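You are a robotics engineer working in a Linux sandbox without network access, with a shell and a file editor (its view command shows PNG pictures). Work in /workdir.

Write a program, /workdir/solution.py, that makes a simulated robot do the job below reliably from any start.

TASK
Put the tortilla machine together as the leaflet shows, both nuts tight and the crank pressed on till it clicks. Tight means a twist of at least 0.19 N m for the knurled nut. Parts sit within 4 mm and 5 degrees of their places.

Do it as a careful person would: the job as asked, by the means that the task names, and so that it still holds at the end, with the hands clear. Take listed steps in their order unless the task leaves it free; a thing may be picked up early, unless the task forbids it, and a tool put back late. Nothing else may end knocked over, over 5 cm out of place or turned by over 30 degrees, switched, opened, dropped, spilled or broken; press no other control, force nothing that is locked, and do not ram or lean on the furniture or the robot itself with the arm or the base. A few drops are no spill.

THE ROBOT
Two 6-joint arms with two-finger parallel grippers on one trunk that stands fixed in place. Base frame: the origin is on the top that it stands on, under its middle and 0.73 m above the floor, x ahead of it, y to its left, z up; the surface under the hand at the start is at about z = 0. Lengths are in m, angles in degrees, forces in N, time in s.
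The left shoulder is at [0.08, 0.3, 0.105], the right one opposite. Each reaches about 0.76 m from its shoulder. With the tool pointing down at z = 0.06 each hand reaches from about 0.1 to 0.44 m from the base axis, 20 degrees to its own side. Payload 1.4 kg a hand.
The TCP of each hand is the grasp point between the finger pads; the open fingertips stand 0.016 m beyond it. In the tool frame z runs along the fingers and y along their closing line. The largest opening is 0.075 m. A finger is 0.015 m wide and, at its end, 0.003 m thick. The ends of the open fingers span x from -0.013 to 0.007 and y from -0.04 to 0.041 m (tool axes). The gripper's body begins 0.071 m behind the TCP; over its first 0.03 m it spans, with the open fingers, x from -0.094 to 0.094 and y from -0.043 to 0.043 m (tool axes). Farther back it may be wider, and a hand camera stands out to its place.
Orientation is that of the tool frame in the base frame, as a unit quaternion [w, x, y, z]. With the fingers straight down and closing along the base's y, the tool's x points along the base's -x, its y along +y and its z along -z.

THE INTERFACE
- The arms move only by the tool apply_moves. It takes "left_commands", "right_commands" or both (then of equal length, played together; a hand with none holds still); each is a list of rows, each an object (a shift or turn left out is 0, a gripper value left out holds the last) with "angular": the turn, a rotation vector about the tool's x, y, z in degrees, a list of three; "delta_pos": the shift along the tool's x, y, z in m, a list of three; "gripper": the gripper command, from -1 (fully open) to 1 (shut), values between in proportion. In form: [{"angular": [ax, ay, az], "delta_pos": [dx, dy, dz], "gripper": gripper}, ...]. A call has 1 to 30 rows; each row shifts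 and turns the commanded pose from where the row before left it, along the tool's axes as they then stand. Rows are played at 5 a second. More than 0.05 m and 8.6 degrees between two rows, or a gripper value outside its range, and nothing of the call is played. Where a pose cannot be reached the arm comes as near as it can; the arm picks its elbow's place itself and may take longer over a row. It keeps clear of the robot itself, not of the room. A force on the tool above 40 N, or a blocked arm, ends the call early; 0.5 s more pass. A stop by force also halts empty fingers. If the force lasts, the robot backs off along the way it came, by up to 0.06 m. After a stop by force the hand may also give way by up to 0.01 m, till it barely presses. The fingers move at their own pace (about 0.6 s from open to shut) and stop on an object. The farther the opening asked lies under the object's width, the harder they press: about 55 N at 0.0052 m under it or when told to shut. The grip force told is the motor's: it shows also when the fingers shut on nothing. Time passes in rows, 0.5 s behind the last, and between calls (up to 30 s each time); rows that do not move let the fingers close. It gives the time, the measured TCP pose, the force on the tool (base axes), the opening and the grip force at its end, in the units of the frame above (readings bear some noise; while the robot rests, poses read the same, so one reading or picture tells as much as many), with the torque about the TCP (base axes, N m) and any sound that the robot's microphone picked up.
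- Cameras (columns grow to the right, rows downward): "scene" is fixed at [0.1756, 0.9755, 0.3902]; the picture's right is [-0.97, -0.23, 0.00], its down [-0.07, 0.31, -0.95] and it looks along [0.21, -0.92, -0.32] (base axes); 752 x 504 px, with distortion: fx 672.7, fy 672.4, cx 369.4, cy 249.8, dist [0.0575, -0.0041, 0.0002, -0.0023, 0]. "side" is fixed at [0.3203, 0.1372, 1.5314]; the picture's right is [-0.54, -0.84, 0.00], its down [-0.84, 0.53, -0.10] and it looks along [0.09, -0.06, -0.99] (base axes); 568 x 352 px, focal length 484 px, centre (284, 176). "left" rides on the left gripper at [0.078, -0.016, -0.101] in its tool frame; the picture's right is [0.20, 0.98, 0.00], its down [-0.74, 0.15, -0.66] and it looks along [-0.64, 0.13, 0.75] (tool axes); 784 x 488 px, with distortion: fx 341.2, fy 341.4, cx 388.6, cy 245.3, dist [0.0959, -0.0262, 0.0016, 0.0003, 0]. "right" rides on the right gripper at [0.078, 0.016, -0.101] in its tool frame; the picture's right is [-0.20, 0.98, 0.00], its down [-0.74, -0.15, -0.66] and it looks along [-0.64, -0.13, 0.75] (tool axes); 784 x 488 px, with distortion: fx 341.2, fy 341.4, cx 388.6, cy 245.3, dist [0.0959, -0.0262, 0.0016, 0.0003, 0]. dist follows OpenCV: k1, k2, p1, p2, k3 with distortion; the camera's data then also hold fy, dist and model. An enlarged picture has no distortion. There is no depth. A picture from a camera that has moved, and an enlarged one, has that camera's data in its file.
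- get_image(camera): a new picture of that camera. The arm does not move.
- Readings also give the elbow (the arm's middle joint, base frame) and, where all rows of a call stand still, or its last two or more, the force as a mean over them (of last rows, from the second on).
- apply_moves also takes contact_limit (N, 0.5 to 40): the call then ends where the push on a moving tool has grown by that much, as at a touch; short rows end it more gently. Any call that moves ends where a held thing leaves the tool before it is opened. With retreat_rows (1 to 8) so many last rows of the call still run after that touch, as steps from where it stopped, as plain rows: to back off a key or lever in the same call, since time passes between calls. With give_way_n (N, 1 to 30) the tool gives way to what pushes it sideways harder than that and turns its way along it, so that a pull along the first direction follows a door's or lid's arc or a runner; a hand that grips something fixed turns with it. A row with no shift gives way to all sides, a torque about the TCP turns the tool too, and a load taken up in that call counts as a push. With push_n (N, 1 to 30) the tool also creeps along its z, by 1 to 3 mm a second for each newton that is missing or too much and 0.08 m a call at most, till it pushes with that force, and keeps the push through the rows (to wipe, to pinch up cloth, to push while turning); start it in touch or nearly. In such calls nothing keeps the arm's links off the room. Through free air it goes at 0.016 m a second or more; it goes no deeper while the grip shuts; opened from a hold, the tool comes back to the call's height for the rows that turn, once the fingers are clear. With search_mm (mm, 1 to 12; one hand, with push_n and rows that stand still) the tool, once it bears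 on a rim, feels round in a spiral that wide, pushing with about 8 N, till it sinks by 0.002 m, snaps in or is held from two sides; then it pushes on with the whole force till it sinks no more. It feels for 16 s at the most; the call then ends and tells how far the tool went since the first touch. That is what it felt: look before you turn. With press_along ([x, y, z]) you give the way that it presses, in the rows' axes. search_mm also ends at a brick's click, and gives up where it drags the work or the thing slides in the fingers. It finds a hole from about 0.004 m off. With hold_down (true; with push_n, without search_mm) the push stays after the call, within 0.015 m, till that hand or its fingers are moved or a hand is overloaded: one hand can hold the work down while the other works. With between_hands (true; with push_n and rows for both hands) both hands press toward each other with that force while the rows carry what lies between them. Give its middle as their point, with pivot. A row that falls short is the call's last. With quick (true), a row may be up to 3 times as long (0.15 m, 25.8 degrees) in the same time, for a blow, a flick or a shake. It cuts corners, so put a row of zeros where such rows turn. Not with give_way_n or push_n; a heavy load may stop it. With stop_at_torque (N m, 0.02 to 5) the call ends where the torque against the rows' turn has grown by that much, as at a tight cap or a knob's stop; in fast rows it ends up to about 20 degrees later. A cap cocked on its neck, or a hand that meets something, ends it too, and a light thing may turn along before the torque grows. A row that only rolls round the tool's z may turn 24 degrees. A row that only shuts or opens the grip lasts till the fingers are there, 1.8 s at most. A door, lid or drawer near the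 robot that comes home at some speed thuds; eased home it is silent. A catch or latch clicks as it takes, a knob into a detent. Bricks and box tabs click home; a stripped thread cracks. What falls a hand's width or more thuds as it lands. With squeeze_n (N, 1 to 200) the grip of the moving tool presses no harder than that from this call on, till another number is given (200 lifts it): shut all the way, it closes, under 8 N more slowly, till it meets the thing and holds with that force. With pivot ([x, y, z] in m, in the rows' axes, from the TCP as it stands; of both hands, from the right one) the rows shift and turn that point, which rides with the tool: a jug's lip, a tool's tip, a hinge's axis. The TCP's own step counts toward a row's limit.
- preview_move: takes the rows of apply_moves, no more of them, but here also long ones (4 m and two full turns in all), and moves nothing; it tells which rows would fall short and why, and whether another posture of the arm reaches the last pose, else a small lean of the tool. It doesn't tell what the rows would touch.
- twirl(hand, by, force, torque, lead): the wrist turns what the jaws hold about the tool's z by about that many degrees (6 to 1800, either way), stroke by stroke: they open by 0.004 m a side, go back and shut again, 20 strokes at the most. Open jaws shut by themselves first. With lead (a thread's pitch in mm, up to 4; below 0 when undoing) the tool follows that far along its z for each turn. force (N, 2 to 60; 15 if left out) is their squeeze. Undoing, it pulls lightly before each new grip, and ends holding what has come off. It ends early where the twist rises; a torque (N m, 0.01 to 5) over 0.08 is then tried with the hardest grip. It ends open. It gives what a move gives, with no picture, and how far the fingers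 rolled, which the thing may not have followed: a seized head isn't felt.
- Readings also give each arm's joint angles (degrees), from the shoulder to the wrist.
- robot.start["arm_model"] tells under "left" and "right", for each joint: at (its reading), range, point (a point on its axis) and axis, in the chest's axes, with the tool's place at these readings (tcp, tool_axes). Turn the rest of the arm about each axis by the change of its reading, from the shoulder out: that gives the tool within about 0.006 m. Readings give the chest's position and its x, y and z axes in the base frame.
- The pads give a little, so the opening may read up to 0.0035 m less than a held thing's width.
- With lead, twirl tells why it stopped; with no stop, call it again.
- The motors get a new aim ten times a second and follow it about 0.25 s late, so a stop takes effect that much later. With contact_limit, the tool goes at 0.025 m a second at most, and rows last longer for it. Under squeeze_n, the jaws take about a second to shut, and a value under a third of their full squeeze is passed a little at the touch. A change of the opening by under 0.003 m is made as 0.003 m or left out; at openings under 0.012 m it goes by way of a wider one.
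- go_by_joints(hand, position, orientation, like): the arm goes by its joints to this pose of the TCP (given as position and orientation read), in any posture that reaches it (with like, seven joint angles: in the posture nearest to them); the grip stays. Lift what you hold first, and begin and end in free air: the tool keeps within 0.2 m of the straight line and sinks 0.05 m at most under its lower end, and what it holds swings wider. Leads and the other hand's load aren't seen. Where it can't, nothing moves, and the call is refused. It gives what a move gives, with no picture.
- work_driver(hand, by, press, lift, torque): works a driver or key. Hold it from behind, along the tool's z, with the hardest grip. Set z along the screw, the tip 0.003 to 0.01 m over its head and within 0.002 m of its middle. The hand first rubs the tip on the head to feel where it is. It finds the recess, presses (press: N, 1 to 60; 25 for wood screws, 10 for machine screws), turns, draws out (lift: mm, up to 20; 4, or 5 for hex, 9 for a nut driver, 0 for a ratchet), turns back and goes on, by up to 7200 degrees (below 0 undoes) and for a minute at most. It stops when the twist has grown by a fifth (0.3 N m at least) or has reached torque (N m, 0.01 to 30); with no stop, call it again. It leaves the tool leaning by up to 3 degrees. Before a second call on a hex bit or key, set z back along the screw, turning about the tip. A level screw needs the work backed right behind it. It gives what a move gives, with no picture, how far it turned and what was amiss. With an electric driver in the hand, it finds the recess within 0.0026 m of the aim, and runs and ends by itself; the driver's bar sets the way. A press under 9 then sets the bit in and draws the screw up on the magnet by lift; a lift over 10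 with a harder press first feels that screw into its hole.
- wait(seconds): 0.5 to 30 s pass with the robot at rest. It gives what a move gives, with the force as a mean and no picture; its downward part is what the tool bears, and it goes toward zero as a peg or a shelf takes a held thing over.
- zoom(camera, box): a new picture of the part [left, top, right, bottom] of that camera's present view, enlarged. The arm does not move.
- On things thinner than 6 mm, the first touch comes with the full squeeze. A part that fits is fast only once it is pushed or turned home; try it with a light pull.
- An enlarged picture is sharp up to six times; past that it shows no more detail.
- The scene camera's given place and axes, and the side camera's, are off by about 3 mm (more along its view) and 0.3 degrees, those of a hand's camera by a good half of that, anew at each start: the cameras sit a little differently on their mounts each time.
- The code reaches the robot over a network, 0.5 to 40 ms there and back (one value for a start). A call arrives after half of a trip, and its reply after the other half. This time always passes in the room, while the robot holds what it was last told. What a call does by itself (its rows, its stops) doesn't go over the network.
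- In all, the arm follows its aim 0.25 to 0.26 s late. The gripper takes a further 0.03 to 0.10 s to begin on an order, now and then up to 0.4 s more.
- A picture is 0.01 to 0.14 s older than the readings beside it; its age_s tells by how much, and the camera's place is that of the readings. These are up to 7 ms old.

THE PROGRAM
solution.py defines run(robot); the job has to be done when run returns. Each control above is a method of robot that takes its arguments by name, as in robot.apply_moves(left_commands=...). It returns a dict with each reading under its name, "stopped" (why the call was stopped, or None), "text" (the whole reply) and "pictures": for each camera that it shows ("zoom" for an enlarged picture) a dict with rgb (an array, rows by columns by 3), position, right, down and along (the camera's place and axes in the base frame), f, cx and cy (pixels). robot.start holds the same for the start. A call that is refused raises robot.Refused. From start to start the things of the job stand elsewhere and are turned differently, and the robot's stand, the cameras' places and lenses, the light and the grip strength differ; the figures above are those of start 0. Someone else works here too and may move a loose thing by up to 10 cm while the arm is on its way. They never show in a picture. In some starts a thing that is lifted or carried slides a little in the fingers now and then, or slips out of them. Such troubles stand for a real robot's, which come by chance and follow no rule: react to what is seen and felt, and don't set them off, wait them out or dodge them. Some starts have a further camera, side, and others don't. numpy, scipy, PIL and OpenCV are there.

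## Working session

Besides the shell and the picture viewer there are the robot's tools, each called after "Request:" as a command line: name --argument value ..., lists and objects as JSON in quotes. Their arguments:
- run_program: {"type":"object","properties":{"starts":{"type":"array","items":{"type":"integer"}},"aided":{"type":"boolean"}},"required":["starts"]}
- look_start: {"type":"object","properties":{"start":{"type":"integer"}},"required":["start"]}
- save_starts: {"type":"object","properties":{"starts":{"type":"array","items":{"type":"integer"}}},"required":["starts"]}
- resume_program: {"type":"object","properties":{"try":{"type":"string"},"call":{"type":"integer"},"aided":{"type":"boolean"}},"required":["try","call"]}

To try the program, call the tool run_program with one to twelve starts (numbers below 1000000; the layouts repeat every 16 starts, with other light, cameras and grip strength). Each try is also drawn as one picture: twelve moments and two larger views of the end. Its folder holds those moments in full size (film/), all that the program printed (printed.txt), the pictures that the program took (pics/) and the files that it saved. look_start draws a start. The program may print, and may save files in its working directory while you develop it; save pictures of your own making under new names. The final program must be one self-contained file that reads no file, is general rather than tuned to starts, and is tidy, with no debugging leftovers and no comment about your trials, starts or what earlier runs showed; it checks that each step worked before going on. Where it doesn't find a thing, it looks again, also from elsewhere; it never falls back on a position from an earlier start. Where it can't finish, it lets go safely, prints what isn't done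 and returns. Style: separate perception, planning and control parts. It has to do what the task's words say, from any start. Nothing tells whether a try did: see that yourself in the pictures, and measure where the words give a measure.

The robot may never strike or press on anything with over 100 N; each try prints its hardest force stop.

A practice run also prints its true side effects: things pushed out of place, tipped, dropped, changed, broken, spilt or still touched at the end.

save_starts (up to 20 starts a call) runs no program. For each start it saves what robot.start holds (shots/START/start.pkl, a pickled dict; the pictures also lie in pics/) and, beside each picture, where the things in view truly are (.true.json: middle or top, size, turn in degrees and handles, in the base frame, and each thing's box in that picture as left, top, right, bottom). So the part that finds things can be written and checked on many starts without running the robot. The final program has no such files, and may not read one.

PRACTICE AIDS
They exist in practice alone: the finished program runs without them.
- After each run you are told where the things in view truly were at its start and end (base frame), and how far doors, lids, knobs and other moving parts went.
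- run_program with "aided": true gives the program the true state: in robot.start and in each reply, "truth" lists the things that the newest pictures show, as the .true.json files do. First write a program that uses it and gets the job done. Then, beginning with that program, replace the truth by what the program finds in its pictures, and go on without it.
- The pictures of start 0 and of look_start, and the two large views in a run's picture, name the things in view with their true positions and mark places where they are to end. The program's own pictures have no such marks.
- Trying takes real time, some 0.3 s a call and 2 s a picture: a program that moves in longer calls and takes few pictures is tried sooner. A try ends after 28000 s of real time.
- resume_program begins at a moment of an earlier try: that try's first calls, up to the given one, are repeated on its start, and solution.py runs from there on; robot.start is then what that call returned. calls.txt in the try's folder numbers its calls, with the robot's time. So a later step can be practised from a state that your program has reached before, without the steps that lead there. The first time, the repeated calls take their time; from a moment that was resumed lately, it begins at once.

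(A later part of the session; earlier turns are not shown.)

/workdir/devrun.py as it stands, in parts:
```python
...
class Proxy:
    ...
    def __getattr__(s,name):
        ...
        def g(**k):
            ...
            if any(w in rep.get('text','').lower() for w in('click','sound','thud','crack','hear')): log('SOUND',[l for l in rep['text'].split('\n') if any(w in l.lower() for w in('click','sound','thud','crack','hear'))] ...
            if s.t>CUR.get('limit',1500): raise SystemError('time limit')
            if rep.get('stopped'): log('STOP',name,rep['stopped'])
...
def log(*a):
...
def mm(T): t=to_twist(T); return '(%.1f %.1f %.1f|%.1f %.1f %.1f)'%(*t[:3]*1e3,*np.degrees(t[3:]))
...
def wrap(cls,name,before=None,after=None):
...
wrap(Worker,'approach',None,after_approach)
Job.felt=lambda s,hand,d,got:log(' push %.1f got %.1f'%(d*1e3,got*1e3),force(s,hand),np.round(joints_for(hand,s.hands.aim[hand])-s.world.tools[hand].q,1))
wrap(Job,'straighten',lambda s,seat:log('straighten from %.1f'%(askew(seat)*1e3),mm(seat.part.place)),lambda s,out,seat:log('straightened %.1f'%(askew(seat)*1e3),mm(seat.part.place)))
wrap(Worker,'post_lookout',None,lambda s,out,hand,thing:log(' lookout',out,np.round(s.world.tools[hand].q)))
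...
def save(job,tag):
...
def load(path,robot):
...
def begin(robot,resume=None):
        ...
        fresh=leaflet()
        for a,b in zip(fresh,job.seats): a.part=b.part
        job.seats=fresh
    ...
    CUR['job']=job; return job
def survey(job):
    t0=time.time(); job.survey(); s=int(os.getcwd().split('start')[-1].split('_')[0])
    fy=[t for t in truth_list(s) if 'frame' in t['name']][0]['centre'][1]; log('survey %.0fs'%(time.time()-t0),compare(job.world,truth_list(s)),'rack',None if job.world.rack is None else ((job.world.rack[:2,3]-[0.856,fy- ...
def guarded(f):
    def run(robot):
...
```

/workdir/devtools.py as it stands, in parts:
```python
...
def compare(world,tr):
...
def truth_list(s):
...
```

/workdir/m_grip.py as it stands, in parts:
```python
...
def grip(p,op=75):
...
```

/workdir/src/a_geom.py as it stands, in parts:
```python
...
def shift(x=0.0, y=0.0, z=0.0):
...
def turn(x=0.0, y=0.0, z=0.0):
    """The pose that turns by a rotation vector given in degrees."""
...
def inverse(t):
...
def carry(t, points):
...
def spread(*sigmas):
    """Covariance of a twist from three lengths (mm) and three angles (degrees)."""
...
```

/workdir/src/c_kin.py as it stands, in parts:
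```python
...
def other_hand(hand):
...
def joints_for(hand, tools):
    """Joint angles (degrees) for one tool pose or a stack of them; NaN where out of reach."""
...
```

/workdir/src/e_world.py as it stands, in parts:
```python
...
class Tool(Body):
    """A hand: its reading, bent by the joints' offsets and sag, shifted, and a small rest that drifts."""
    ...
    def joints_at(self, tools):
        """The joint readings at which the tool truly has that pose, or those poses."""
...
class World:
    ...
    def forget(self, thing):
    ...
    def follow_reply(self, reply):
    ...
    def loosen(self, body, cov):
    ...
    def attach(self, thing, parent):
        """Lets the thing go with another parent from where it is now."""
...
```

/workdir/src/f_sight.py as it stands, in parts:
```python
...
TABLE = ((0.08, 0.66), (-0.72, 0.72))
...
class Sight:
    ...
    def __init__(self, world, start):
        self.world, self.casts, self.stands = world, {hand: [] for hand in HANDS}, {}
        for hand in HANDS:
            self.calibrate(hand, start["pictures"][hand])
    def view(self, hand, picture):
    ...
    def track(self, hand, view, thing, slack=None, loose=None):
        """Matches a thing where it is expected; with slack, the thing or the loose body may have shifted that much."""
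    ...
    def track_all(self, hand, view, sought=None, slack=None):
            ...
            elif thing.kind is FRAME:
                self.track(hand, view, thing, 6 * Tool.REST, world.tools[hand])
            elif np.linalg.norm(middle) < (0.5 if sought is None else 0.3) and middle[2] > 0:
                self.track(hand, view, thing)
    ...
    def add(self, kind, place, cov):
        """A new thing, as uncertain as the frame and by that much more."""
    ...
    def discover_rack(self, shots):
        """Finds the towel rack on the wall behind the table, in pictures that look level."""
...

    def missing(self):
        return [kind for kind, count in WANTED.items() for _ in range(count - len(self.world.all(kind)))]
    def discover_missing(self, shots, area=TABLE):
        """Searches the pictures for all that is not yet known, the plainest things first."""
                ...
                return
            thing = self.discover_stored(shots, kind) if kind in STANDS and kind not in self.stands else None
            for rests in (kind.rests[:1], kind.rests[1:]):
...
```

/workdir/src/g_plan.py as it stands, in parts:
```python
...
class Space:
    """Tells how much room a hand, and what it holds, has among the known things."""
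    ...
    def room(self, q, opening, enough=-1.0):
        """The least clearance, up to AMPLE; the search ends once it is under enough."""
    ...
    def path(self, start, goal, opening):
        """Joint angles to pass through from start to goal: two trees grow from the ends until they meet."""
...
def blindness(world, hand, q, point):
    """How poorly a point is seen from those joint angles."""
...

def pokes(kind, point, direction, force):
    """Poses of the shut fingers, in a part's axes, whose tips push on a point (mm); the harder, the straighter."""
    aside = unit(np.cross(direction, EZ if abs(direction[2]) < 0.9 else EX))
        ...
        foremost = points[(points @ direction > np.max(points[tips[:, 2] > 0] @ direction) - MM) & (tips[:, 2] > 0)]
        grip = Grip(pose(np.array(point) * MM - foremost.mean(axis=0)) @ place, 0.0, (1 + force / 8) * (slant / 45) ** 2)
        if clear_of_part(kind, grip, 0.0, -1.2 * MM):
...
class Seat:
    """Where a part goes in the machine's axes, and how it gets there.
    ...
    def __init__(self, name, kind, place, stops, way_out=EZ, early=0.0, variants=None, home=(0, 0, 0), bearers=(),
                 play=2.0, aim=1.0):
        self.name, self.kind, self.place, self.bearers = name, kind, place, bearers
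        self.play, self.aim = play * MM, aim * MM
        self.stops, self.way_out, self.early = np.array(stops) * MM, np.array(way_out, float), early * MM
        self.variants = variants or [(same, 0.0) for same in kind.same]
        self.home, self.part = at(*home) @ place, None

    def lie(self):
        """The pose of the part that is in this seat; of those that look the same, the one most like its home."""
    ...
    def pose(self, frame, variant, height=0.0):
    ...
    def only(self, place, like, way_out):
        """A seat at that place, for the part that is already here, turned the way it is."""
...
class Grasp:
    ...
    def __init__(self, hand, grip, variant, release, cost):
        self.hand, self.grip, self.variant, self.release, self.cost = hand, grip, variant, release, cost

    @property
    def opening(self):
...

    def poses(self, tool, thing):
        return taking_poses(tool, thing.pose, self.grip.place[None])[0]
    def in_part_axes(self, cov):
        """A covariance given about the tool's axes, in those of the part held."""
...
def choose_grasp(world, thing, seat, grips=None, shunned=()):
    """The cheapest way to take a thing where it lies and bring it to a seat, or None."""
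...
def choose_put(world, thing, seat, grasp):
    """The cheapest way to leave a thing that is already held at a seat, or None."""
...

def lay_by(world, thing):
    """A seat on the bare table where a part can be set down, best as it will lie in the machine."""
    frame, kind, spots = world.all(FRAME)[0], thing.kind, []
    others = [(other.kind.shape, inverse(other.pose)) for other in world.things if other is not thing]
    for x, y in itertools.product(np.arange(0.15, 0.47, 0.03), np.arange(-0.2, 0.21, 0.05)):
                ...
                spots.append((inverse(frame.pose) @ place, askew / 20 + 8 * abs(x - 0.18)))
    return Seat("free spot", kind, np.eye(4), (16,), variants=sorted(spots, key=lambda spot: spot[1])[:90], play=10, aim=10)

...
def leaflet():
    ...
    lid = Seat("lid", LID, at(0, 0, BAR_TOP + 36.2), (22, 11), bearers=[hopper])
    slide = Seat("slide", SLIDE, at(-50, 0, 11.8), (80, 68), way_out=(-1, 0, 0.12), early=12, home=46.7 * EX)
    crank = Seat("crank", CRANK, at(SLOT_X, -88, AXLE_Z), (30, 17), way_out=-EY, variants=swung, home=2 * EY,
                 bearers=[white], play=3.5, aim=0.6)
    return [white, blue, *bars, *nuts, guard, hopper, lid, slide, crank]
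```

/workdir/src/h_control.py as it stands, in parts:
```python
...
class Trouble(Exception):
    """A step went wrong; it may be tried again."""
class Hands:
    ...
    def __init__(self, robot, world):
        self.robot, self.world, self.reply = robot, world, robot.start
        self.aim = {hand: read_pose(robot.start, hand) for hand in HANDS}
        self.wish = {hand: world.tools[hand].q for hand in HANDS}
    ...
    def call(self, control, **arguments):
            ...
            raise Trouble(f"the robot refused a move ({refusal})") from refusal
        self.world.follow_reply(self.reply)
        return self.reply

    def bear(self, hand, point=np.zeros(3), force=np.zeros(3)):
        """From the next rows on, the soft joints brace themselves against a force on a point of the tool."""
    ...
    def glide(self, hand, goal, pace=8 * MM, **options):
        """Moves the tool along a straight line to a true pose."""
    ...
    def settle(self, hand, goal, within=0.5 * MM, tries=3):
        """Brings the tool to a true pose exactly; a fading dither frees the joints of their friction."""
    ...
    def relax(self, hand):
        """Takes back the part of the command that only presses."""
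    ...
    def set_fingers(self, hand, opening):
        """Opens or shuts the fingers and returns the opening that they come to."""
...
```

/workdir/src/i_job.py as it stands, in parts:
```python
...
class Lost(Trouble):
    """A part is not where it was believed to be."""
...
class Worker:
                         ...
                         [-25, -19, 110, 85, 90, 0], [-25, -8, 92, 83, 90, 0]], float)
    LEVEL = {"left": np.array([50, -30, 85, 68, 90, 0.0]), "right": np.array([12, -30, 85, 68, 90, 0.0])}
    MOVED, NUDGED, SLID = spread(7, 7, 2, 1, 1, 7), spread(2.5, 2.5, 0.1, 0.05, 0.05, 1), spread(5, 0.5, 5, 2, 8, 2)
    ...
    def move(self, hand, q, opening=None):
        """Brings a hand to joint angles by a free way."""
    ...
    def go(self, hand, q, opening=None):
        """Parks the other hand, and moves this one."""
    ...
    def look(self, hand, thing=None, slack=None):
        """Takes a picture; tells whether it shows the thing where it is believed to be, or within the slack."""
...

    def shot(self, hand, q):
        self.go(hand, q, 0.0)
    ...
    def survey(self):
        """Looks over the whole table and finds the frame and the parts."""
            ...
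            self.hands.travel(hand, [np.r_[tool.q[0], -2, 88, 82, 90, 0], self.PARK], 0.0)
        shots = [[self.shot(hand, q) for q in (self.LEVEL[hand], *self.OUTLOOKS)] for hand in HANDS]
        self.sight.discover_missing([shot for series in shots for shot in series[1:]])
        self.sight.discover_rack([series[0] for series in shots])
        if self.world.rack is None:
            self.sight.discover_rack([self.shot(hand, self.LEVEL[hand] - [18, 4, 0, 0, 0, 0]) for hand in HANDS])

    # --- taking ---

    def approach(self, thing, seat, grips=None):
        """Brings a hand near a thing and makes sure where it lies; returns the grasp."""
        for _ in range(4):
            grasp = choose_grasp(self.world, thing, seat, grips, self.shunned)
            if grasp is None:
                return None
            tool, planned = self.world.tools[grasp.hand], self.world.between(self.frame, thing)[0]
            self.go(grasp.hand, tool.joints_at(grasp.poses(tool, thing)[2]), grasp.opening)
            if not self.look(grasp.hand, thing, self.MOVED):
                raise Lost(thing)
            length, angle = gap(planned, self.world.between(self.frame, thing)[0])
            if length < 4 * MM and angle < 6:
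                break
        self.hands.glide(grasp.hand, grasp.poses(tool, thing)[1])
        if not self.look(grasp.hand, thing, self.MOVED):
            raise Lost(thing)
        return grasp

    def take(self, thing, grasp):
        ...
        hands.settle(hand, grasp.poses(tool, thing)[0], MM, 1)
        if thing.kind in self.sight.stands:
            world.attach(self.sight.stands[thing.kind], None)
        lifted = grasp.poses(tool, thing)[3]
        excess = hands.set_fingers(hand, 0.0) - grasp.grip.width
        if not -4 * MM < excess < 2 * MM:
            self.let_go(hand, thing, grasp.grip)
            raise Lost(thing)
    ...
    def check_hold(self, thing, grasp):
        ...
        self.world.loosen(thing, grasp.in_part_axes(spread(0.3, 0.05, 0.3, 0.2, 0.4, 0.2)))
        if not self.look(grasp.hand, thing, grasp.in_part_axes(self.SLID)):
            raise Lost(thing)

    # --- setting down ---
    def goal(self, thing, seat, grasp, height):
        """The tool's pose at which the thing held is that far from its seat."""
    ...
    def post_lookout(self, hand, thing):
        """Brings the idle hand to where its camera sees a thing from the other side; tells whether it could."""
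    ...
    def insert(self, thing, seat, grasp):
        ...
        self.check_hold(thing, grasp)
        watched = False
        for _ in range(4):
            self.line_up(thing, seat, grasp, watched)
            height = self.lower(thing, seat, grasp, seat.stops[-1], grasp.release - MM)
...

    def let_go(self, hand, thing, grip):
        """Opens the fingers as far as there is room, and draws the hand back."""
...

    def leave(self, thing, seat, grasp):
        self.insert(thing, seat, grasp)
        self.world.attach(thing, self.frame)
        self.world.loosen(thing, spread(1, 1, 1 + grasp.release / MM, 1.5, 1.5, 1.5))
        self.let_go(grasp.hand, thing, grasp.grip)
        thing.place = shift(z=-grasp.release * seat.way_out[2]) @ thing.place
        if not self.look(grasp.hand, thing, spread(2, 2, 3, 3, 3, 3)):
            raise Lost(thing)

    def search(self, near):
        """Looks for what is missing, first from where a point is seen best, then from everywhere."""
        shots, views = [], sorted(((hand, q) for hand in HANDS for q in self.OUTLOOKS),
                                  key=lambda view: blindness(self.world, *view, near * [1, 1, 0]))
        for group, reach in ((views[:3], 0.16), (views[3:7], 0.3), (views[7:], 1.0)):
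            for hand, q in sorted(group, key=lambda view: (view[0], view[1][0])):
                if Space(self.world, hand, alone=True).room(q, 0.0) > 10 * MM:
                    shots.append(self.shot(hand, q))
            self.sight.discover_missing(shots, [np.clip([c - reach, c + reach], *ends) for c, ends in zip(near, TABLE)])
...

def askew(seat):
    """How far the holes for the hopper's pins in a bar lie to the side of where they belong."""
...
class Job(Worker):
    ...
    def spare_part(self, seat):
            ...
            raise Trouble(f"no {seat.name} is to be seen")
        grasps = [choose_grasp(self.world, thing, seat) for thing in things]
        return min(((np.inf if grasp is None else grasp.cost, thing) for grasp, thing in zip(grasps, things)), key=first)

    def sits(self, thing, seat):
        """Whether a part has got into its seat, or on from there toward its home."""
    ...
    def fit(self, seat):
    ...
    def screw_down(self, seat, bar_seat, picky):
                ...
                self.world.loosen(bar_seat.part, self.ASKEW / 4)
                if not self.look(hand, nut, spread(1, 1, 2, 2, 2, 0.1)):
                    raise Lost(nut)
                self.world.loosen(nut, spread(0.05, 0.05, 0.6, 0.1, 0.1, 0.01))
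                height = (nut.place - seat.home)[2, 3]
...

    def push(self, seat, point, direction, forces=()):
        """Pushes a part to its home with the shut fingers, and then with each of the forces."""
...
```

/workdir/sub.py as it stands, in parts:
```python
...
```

```bash
cd /workdir; ls runs | tail -20
```

```text
015_start14
015_start6
016_start0
017_start0
018_start0
019_start8
020_start3
020_start6
020_start8
021_start2
021_start4
021_start6
021_start9
022_start2
022_start4
022_start6
023_start2
023_start4
023_start6
023_start9
```

```bash
cd /workdir; cat > e1.py <<'EOF'
from sub import *
# hands: sounds
sub('src/h_control.py','''        self.robot, self.world, self.reply = robot, world, robot.start
''','''        self.robot, self.world, self.reply, self.clicks = robot, world, robot.start, 0
''')
sub('src/h_control.py','''        self.world.follow_reply(self.reply)
        return self.reply
''','''        self.world.follow_reply(self.reply)
        self.clicks += any(sound in str(self.reply.get("heard")) for sound in ("snap", "click"))
        return self.reply
''')
# sight
sub('src/f_sight.py','''        self.world, self.casts, self.stands = world, {hand: [] for hand in HANDS}, {}
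''','''        self.world, self.casts, self.stands, self.saw_frame = world, {hand: [] for hand in HANDS}, {}, False
''')
sub('src/f_sight.py','''                self.track(hand, view, thing, 6 * Tool.REST, world.tools[hand])
''','''                self.saw_frame = self.track(hand, view, thing, 6 * Tool.REST, world.tools[hand]).taken
''')
sub('src/f_sight.py','''if kind in STANDS and kind not in self.stands else None''','''if kind in STANDS and self.stand(kind) is None else None''')
sub('src/f_sight.py','''    def missing(self):''','''    def stand(self, kind):
        """The cradle or holder in which that kind of part was found, or None."""
        return self.stands[kind] if self.stands.get(kind) in self.world.things else None

    def missing(self):''')
# plan
sub('src/g_plan.py','''                 play=2.0, aim=1.0):
        self.name, self.kind, self.place, self.bearers = name, kind, place, bearers
''','''                 play=2.0, aim=1.0, snaps=False):
        self.name, self.kind, self.place, self.bearers, self.snaps = name, kind, place, bearers, snaps
''')
sub('src/g_plan.py','''        self.home, self.part = at(*home) @ place, None
''','''        self.home, self.part, self.done = at(*home) @ place, None, False
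''')
sub('src/g_plan.py','''early=12, home=46.7 * EX)''','''early=12, home=46.7 * EX,
                 play=3.5)''')
sub('src/g_plan.py','''play=3.5, aim=0.6)''','''play=3.5, aim=0.6, snaps=True)''')
sub('src/g_plan.py','''def lay_by(world, thing):
    """A seat on the bare table where a part can be set down, best as it will lie in the machine."""
    frame, kind, spots = world.all(FRAME)[0], thing.kind, []
''','''def lay_by(world, thing, stand=None):
    """A seat where a part can be set down: its empty stand, or the bare table, best as it will lie in the machine."""
    frame, kind, spots = world.all(FRAME)[0], thing.kind, []
    if stand is not None and stand.parent is None:
        return Seat(stand.kind.name, kind, inverse(frame.pose) @ stand.pose, (42, 29), early=6, play=4)
''')
# job
sub('src/i_job.py','''    def shot(self, hand, q):''','''    def spot(self, hand, thing, slack):
        """Makes sure where a thing near a hand is, if need be from the other side."""
        other = other_hand(hand)
        if not self.look(hand, thing, slack):
            before = self.hands.wish[other]
            seen = self.post_lookout(other, thing) and self.look(other, thing, slack)
            self.move(other, before)
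            if not seen:
                raise Lost(thing)

    def shot(self, hand, q):''')
between('src/i_job.py','''        shots = [[self.shot(hand, q) for q in (self.LEVEL''','''    # --- taking ---''','''        shots = [[self.shot(hand, q) for q in (self.LEVEL[hand], *self.OUTLOOKS)] for hand in HANDS]
        self.sight.discover_missing([shot for series in shots for shot in series[1:]])
        if not self.world.all(FRAME):
            self.sight.discover_missing([self.shot(hand, q + self.ASIDE) for hand in HANDS for q in self.OUTLOOKS])
        if not self.world.all(FRAME):
            raise Trouble("the frame is not to be seen")
        self.sight.discover_rack([series[0] for series in shots])
        if self.world.rack is None:
            self.sight.discover_rack([self.shot(hand, self.LEVEL[hand] - [18, 4, 0, 0, 0, 0]) for hand in HANDS])
        if self.sight.missing():
            self.search(self.frame.pose[:3, 3], [(16, 1.0)])

    def search(self, near, rounds=((3, 0.16), (4, 0.3), (9, 1.0))):
        """Looks for what is missing from new places; each round has so many pictures and reaches that far about a point."""
        views = [(hand, q + DICE.uniform(-1, 1, 6) * self.ASIDE) for hand in HANDS for q in self.OUTLOOKS]
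        views, shots = iter(sorted(views, key=lambda view: blindness(self.world, *view, near * [1, 1, 0]))), []
        for count, reach in rounds:
            for hand, q in sorted(itertools.islice(views, count), key=lambda view: (view[0], view[1][0])):
                if Space(self.world, hand, alone=True).room(q, 0.0) > 10 * MM:
                    shots.append(self.shot(hand, q))
            self.sight.discover_missing(shots, [np.clip([c - reach, c + reach], *ends) for c, ends in zip(near, TABLE)])
            if not self.sight.missing():
                return

''')
between('src/i_job.py','''    def search(self, near):''','''def askew(seat):''','''
''')
sub('src/i_job.py','''    LEVEL = {''','''    ASIDE = np.array([9, 0, 0, 0, 8, 25.0])
    LEVEL = {''')
sub('src/i_job.py','''        if thing.kind in self.sight.stands:
            world.attach(self.sight.stands[thing.kind], None)
''','''        if self.sight.stand(thing.kind) is not None:
            world.attach(self.sight.stand(thing.kind), None)
''')
sub('src/i_job.py','''        if not self.look(grasp.hand, thing, grasp.in_part_axes(self.SLID)):
            raise Lost(thing)
''','''        if not grasp.held_at(self.world.tools[grasp.hand].opening):
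            raise Lost(thing)
        self.spot(grasp.hand, thing, grasp.in_part_axes(self.SLID))
''')
sub('src/g_plan.py','''    def poses(self, tool, thing):''','''    def held_at(self, opening):
        """Whether fingers that are told to shut, and stand that far apart, still hold the part."""
        return opening > max(self.grip.width - 5 * MM, 0.3 * self.grip.width)

    def poses(self, tool, thing):''')
sub('src/i_job.py','''        excess = hands.set_fingers(hand, 0.0) - grasp.grip.width
        if not -4 * MM < excess < 2 * MM:
''','''        opening = hands.set_fingers(hand, 0.0)
        if not grasp.held_at(opening) or opening > grasp.grip.width + 2 * MM:
''')
sub('src/i_job.py','''        watched = False
        for _ in range(4):
''','''        watched = not self.sight.saw_frame and self.post_lookout(other_hand(grasp.hand), thing)
        for _ in range(4):
''')
sub('src/i_job.py','''    def let_go(self, hand, thing, grip):''','''    def press(self, thing, seat, grasp):
        """Presses the thing held into its seat, ever harder, until it clicks."""
        hands, hand, clicks = self.hands, grasp.hand, self.hands.clicks
        way = self.frame.pose[:3, :3] @ seat.way_out
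        q = self.world.tools[hand].joints_at(self.goal(thing, seat, grasp, -2 * MM))

        def press_with(force):
            hands.bear(hand, thing.place[:3, 3], force * way - thing.kind.weight * EZ)
            hands.play(hand, [q] * 2, pressing=True, lead=False)

        try:
            for hardest in range(2, 30, 2):
                press_with(hardest)
                if hands.clicks > clicks:
                    break
            for force in range(hardest - 6, 0, -6):
                press_with(force)
        finally:
            hands.bear(hand, carry(thing.place, thing.kind.shape.centre), -thing.kind.weight * EZ)
            hands.relax(hand)
            if hands.clicks == clicks:
                hands.glide(hand, self.goal(thing, seat, grasp, seat.stops[-1]), 4 * MM)
        if hands.clicks == clicks:
            raise Trouble(f"the {seat.name} does not click")

    def let_go(self, hand, thing, grip):''')
between('src/i_job.py','''    def leave(self, thing, seat, grasp):''','''def askew(seat):''','''    def leave(self, thing, seat, grasp):
        """Leaves the thing held in a seat, where it drops the last bit or, on a shaft, swings down."""
        self.insert(thing, seat, grasp)
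        if seat.snaps:
            self.press(thing, seat, grasp)
        self.world.attach(thing, self.frame)
        self.world.loosen(thing, spread(1, 1, 1 + grasp.release / MM, 1.5, 1.5, 1.5))
        self.let_go(grasp.hand, thing, grasp.grip)
        if seat.snaps:
            thing.place = pose(thing.place[:3, 3]) @ turn(y=90)
            self.look(grasp.hand, thing, spread(1, 2, 1, 1, 15, 1))
        else:
            thing.place = shift(z=-grasp.release * seat.way_out[2]) @ thing.place
            self.spot(grasp.hand, thing, spread(2, 2, 3, 3, 3, 3))


''')
between('src/i_job.py','''        grasps = [choose_grasp(self.world, thing, seat) for''','''    def sits(''','''        things = [thing for thing in things if gap(self.frame.pose @ seat.place, thing.pose)[0] < 30 * MM] or things
        grasps = [choose_grasp(self.world, thing, seat) for thing in things]
        return min(((np.inf if grasp is None else grasp.cost, thing) for grasp, thing in zip(grasps, things)), key=first)

''')
sub('src/i_job.py','''                if not self.look(hand, nut, spread(1, 1, 2, 2, 2, 0.1)):
                    raise Lost(nut)
''','''                self.spot(hand, nut, spread(1, 1, 2, 2, 2, 0.1))
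''')
i=open('/workdir/src/i_job.py').read(); i=i[:i.index('    def push(self, seat')]+'''    def push(self, seat, point, direction):
        """Pushes a part against the stop at its home, with the shut fingers on a point (mm) of it."""
        thing, hands = seat.part, self.hands
        home = seat.only(seat.home, pose(seat.home[:3, 3], thing.place[:3, :3]), -direction)
        grasp = self.approach(thing, home, pokes(thing.kind, point, direction))
        if grasp is None:
            raise Trouble(f"there is no room to push the {seat.name}")
        hand, tool, way = grasp.hand, self.world.tools[grasp.hand], self.frame.pose[:3, :3] @ direction
        start = thing.pose @ grasp.grip.place
        length = (home.pose(self.frame, grasp.variant) - thing.pose)[:3, 3] @ way
        hands.settle(hand, pose(-4 * MM * way) @ start, MM, 1)
        for depth in np.linspace(0, length + 3 * MM, 2 + int(abs(length) / (5 * MM))):
            hands.glide(hand, pose(depth * way) @ start, 2.5 * MM, pressing=True)
            if depth - (tool.pose - start)[:3, 3] @ way > 4 * MM:
                break
        hands.relax(hand)
        thing.place = pose(direction * ((tool.pose - start)[:3, 3] @ way)) @ thing.place
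        self.world.loosen(thing, spread(2, 2, 1, 1, 1, 1))
        hands.glide(hand, pose(-5 * MM * way) @ tool.pose, 4 * MM)
        self.withdraw(hand)
        self.spot(hand, thing, spread(5, 5, 2, 3, 3, 3))
        if (seat.home - thing.place)[:3, 3] @ direction > 2 * MM:
            raise Trouble(f"the {seat.name} is not yet at its stop")

    def step(self, seat):
        if seat.part is None:
            self.fit(seat)
        if seat.kind is NUT:
            self.tighten(seat)
        elif seat.kind is SLIDE:
            self.push(seat, (-61.8, 0, 17), EX)

    def lose(self, thing):
        self.last_seen = thing.pose[:3, 3]
        self.world.forget(thing)
        for seat in self.seats:
            if seat.part is thing:
                seat.part, seat.done = None, False

    def free_hand(self, seat=None):
        """Gets rid of the part in the hand: at a seat, if its grip has not failed there twice, or else at a lay-by."""
        hand = self.grasp and self.grasp.hand
        thing = hand and self.world.load(hand)
        if thing is None:
            return
        if not self.grasp.held_at(self.hands.set_fingers(hand, 0.0)):
            self.hands.bear(hand)
            self.lose(thing)
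            return
        again = seat is not None and (hand, self.grasp.grip) not in self.shunned
        self.shunned.add((hand, self.grasp.grip))
        for place in [seat] * again + [lay_by(self.world, thing, self.sight.stand(thing.kind)), lay_by(self.world, thing)]:
            grasp = choose_put(self.world, thing, place, self.grasp)
            if grasp is not None:
                self.leave(thing, place, grasp)
                return
        raise Trouble(f"there is no place to set the {thing.kind.name} down")

    def complete(self, seat):
        """Carries out one step; tells whether it got done."""
        for _ in range(6):
            try:
                self.free_hand(seat)
                self.step(seat)
                seat.done = True
                break
            except (Trouble, np.linalg.LinAlgError) as trouble:
                print(f"{seat.name}: {trouble}")
                if isinstance(trouble, Lost) and not isinstance(trouble.thing.parent, Tool):
                    self.lose(trouble.thing)
        return seat.done

    def inspect(self):
        """Looks at the machine from both sides and notes the parts that have left their seats."""
        middle = carry(self.frame.pose, 0.1 * EZ)
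        for hand in HANDS:
            for seat in self.seats:
                self.world.loosen(seat.part, spread(1, 1, 1, 0.5, 0.5, 0.5))
            self.shot(hand, min(self.OUTLOOKS, key=lambda q: blindness(self.world, hand, q, middle)))
        for seat in self.seats:
            seat.done = self.sits(seat.part, seat)

    def finish(self):
        """Sets down what a hand still holds and takes both hands clear."""
        for action in (self.free_hand, self.free_hand, *(functools.partial(self.move, hand, self.PARK) for hand in HANDS)):
            try:
                action()
            except Trouble as trouble:
                print(trouble)

    def carry_out(self):
        """Does the whole job; returns the names of the parts that are not in place."""
        try:
            self.survey()
            if all(self.complete(seat) for seat in self.seats):
                self.inspect()
        except Trouble as trouble:
            print(trouble)
        self.finish()
        return [seat.name for seat in self.seats if not seat.done]


def run(robot):
    undone = Job(robot).carry_out()
    print("Not done: " + ", ".join(undone) if undone else "The tortilla machine is put together.")
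'''
open('/workdir/src/i_job.py','w').write(i)
sub('src/g_plan.py','def pokes(kind, point, direction, force):','def pokes(kind, point, direction):')
sub('src/g_plan.py','push on a point (mm); the harder, the straighter."""','push on a point (mm)."""')
sub('src/g_plan.py','(1 + force / 8) * (slant / 45) ** 2','(slant / 45) ** 2')
sub('devrun.py',"Job.felt=lambda s,hand,d,got:log(' push %.1f got %.1f'%(d*1e3,got*1e3),force(s,hand),np.round(joints_for(hand,s.hands.aim[hand])-s.world.tools[hand].q,1))\n","""wrap(Job,'complete',None,lambda s,out,seat:(log('DONE' if out else 'FAILED',seat.name,mm(seat.part.place) if seat.part else ''),save(s,seat.name)))
wrap(Worker,'search',lambda s,near,*a:log('search',np.round(near*1e3),[k.name for k in s.sight.missing()]),lambda s,out,near,*a:log('searched; missing',[k.name for k in s.sight.missing()]))
wrap(Worker,'press',None,lambda s,out,thing,seat,grasp:log(' pressed',mm(s.world.between(s.frame,thing)[0])))
wrap(Job,'inspect',None,lambda s,out:[log(' final',seat.name,seat.done,mm(inverse(seat.home)@seat.lie())) for seat in s.seats])
def after_survey(job,out):
    s=int(os.getcwd().split('start')[-1].split('_')[0])%16
    fy=[t for t in truth_list(s) if 'frame' in t['name']][0]['centre'][1]; log('survey',compare(job.world,truth_list(s)),'rack',None if job.world.rack is None else ((job.world.rack[:2,3]-[0.856,fy-0.368])*1e3).round()); save(job,'survey')
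wrap(Worker,'survey',None,after_survey)
""")
between('devrun.py','def survey(job):','def guarded','')
sub('devrun.py',"for a,b in zip(fresh,job.seats): a.part=b.part","for a,b in zip(fresh,job.seats): a.part=b.part; a.done=b.done")
sub('devrun.py',"CUR.get('limit',1500)","CUR.get('limit',3000)")
EOF
python e1.py && python -c "
import devrun" && grep -n "fingers" runs/020_start3/log.txt runs/023_start4/log.txt runs/019_start8/log.txt | grep -e "0.0 ->" | cut -c1-120; sed -n '/def leave/,/^def askew/p' src/i_job.py | tail -8; cat devtools.py | head -50
```

```text
runs/020_start3/log.txt:6:[41 88s]  fingers l 0.0 -> 45.6 F 58.9
runs/020_start3/log.txt:17:[67 125s]  fingers l 0.0 -> 45.2 F 58.6
runs/020_start3/log.txt:28:[95 167s]  fingers l 0.0 -> 17.3 F 58.8
runs/020_start3/log.txt:41:[127 217s]  fingers r 0.0 -> 17.0 F 59.0
runs/020_start3/log.txt:48:[139 236s]  fingers l 0.0 -> 17.0 F 59.2
runs/020_start3/log.txt:61:[167 270s]  fingers l 0.0 -> 17.0 F 59.6
runs/020_start3/log.txt:68:[178 287s]  fingers r 0.0 -> 2.4 F 59.1
runs/020_start3/log.txt:92:[227 358s]  fingers r 0.0 -> 24.1 F 59.0
runs/020_start3/log.txt:106:[257 405s]  fingers r 0.0 -> 5.4 F 59.0
runs/020_start3/log.txt:141:[341 525s]  fingers r 0.0 -> 19.0 F 58.7
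runs/020_start3/log.txt:178:[378 575s]  fingers r 0.0 -> 18.7 F 59.5
runs/023_start4/log.txt:6:[45 93s]  fingers l 0.0 -> 45.4 F 59.7
runs/023_start4/log.txt:19:[79 140s]  fingers r 0.0 -> 4.1 F 60.2
runs/019_start8/log.txt:24:[41 87s]  fingers l 0.0 -> 45.5 F 52.0
runs/019_start8/log.txt:34:[58 107s]  fingers l 50.0 -> 50.6 F 0.2
runs/019_start8/log.txt:47:[72 128s]  fingers l 0.0 -> 45.1 F 52.7
runs/019_start8/log.txt:59:[92 156s]  fingers l 50.0 -> 50.3 F 1.2
runs/019_start8/log.txt:70:[104 173s]  fingers l 0.0 -> 17.2 F 51.3
runs/019_start8/log.txt:95:[136 216s]  fingers l 0.0 -> 17.2 F 52.2
runs/019_start8/log.txt:116:[163 251s]  fingers l 0.0 -> 23.4 F 52.0
runs/019_start8/log.txt:190:[249 447s]  fingers l 0.0 -> 23.1 F 51.6
runs/019_start8/log.txt:255:[317 599s]  fingers l 0.0 -> 11.6 F 51.8
runs/019_start8/log.txt:276:[350 643s]  fingers r 0.0 -> 2.6 F 51.7
runs/019_start8/log.txt:304:[392 708s]  fingers r 0.0 -> 2.6 F 51.8
runs/019_start8/log.txt:332:[440 778s]  fingers r 0.0 -> 2.6 F 52.5
runs/019_start8/log.txt:354:[481 838s]  fingers r 0.0 -> 2.6 F 52.2
runs/019_start8/log.txt:378:[523 897s]  fingers r 0.0 -> 2.6 F 52.4
runs/019_start8/log.txt:402:[567 960s]  fingers r 0.0 -> 2.6 F 51.8
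runs/019_start8/log.txt:424:[606 1014s]  fingers r 0.0 -> 2.6 F 52.3
runs/019_start8/log.txt:446:[647 1074s]  fingers r 0.0 -> 2.6 F 51.5
            thing.place = pose(thing.place[:3, 3]) @ turn(y=90)
            self.look(grasp.hand, thing, spread(1, 2, 1, 1, 15, 1))
        else:
            thing.place = shift(z=-grasp.release * seat.way_out[2]) @ thing.place
            self.spot(grasp.hand, thing, spread(2, 2, 3, 3, 3, 3))


def askew(seat):
from truth import *
def overlay(view,items,rot=True):
    """items: (shape, place in camera, colour)"""
    im=view.rgb[...,::-1].copy(); S=16
    for shape,place,col in items:
        ch=facing_edges(shape,inverse(place)[:3,3]); ch=ch[in_sight(view,shape,place,shape.points[ch],())]
        for p in view.pixels(carry(place,shape.points[ch])):
            cv2.circle(im,(int(p[0]*S),int(p[1]*S)),8,col,-1,cv2.LINE_AA,4)
    return im[::-1,::-1].copy() if rot else im
def world_overlay(world,hand,view):
    back=inverse(world.cameras[hand].pose)
    return overlay(view,[(t.kind.shape,back@t.pose,(0,255,0)) for t in world.things]+[(gripper_shape(world.tools[hand].opening),back@world.tools[hand].pose,(0,255,255))])
def compare(world,tr):
    items=[truth_pose(t) for t in tr]; out=[]
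    for k,T in items:
        if k is None: continue
        c=[t for t in world.all(k)]
        if not c: out.append('%s MISSING'%k.name); continue
        d=lambda t:carry(t.pose,k.shape.centre)-carry(T,k.shape.centre)
        t=min(c,key=lambda t:np.linalg.norm(d(t)))
        out.append('%s %s %.0f'%(k.name.split()[-1] if 'roller' not in k.name else k.name[:4],(d(t)*1e3).round().astype(int),gap(nearest_twin(k,T,t.pose),t.pose)[1])+(' !!!' if np.linalg.norm(d(t))>0.015 else ''))
    return '; '.join(out)
def truth_list(s):
    T={}
    for f in glob.glob(f'/workdir/shots/{s%16}/pics/*.true.json'):
        j=json.load(open(f)); j=j['things'] if isinstance(j,dict) else j
        for t in j:
            if 'centre' in t: T[t['name'],tuple(t['centre'])]=t
    out=list(T.values())
    if s%16==14 and sum(t['name']=='knurled nut' for t in out)<2: out.append({'name':'knurled nut','centre':[0.289,0.1,0.016],'yaw':0})
    return out
def survey_log(s): return pickle.load(open(glob.glob(f'/workdir/runs/01[45]_start{s}/log.pkl')[0],'rb'))
```

```bash
cd /workdir; cat > e2.py <<'EOF'
from sub import *
between('src/i_job.py','''    def free_hand(self, seat=None):''','''    def complete(self, seat):''','''    def free_hand(self, seat=None):
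        """Gets rid of the part in the hand: at its seat once more, the next time at a lay-by, at last by feel alone."""
        grasp = self.grasp
        thing = grasp and self.world.load(grasp.hand)
        if thing is None:
            return
        if grasp.held_at(self.hands.set_fingers(grasp.hand, 0.0)):
            grasp.failures += 1
            place, put = self.way_to_leave(thing, seat if grasp.failures == 1 else None)
            if grasp.failures <= 2:
                self.leave(thing, place, put)
                return
            self.go(grasp.hand, self.world.tools[grasp.hand].joints_at(self.goal(thing, place, put, place.stops[0])))
            self.lower(thing, place, put, place.stops[0], 0.0)
            self.let_go(grasp.hand, thing, grasp.grip)
        self.hands.bear(grasp.hand)
        self.lose(thing)

    def way_to_leave(self, thing, seat):
        """The seat, or else a lay-by, that the part held can be brought to, and how."""
        put = seat and choose_put(self.world, thing, seat, self.grasp)
        if put is not None:
            return seat, put
        self.shunned.add((self.grasp.hand, self.grasp.grip))
        for stand in (self.sight.stand(thing.kind) if self.grasp.failures <= 2 else None, None):
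            place = lay_by(self.world, thing, stand)
            put = choose_put(self.world, thing, place, self.grasp)
            if put is not None:
                return place, put
        raise Trouble(f"there is no place to set the {thing.kind.name} down")

''')
sub('src/g_plan.py','''        self.hand, self.grip, self.variant, self.release, self.cost = hand, grip, variant, release, cost
''','''        self.hand, self.grip, self.variant, self.release, self.cost = hand, grip, variant, release, cost
        self.failures = 0
''')
sub('src/g_plan.py','np.eye(4), (16,), variants=sorted','np.eye(4), (24, 12), variants=sorted')
sub('src/i_job.py','''        for action in (self.free_hand, self.free_hand, *(functools.partial(self.move, hand, self.PARK) for hand in HANDS)):
''','''        for action in [self.free_hand] * 3 + [functools.partial(self.move, hand, self.PARK) for hand in HANDS]:
''')
EOF
python e2.py; cat > build.py <<'EOF'
import glob
open('/workdir/solution.py','w').write(''.join(open(f).read() for f in sorted(glob.glob('/workdir/src/*.py'))))
EOF
cat > sol_full.py <<'EOF'
import sys; sys.path.insert(0,'/workdir')
from devrun import *
@guarded
def run(robot):
    job=begin(robot); log('UNDONE',job.carry_out())
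EOF
cp solution.py sol_023.py; python build.py; python -m pyflakes solution.py 2>&1 | head; python -c "import ast;ast.parse(open('solution.py').read())"; cp sol_full.py solution.py
free -m
```

```text
python3.13: No module named pyflakes
               total        used        free      shared  buff/cache   available
Mem:            3984         251        3818          13          77        3733
Swap:              0           0           0
```

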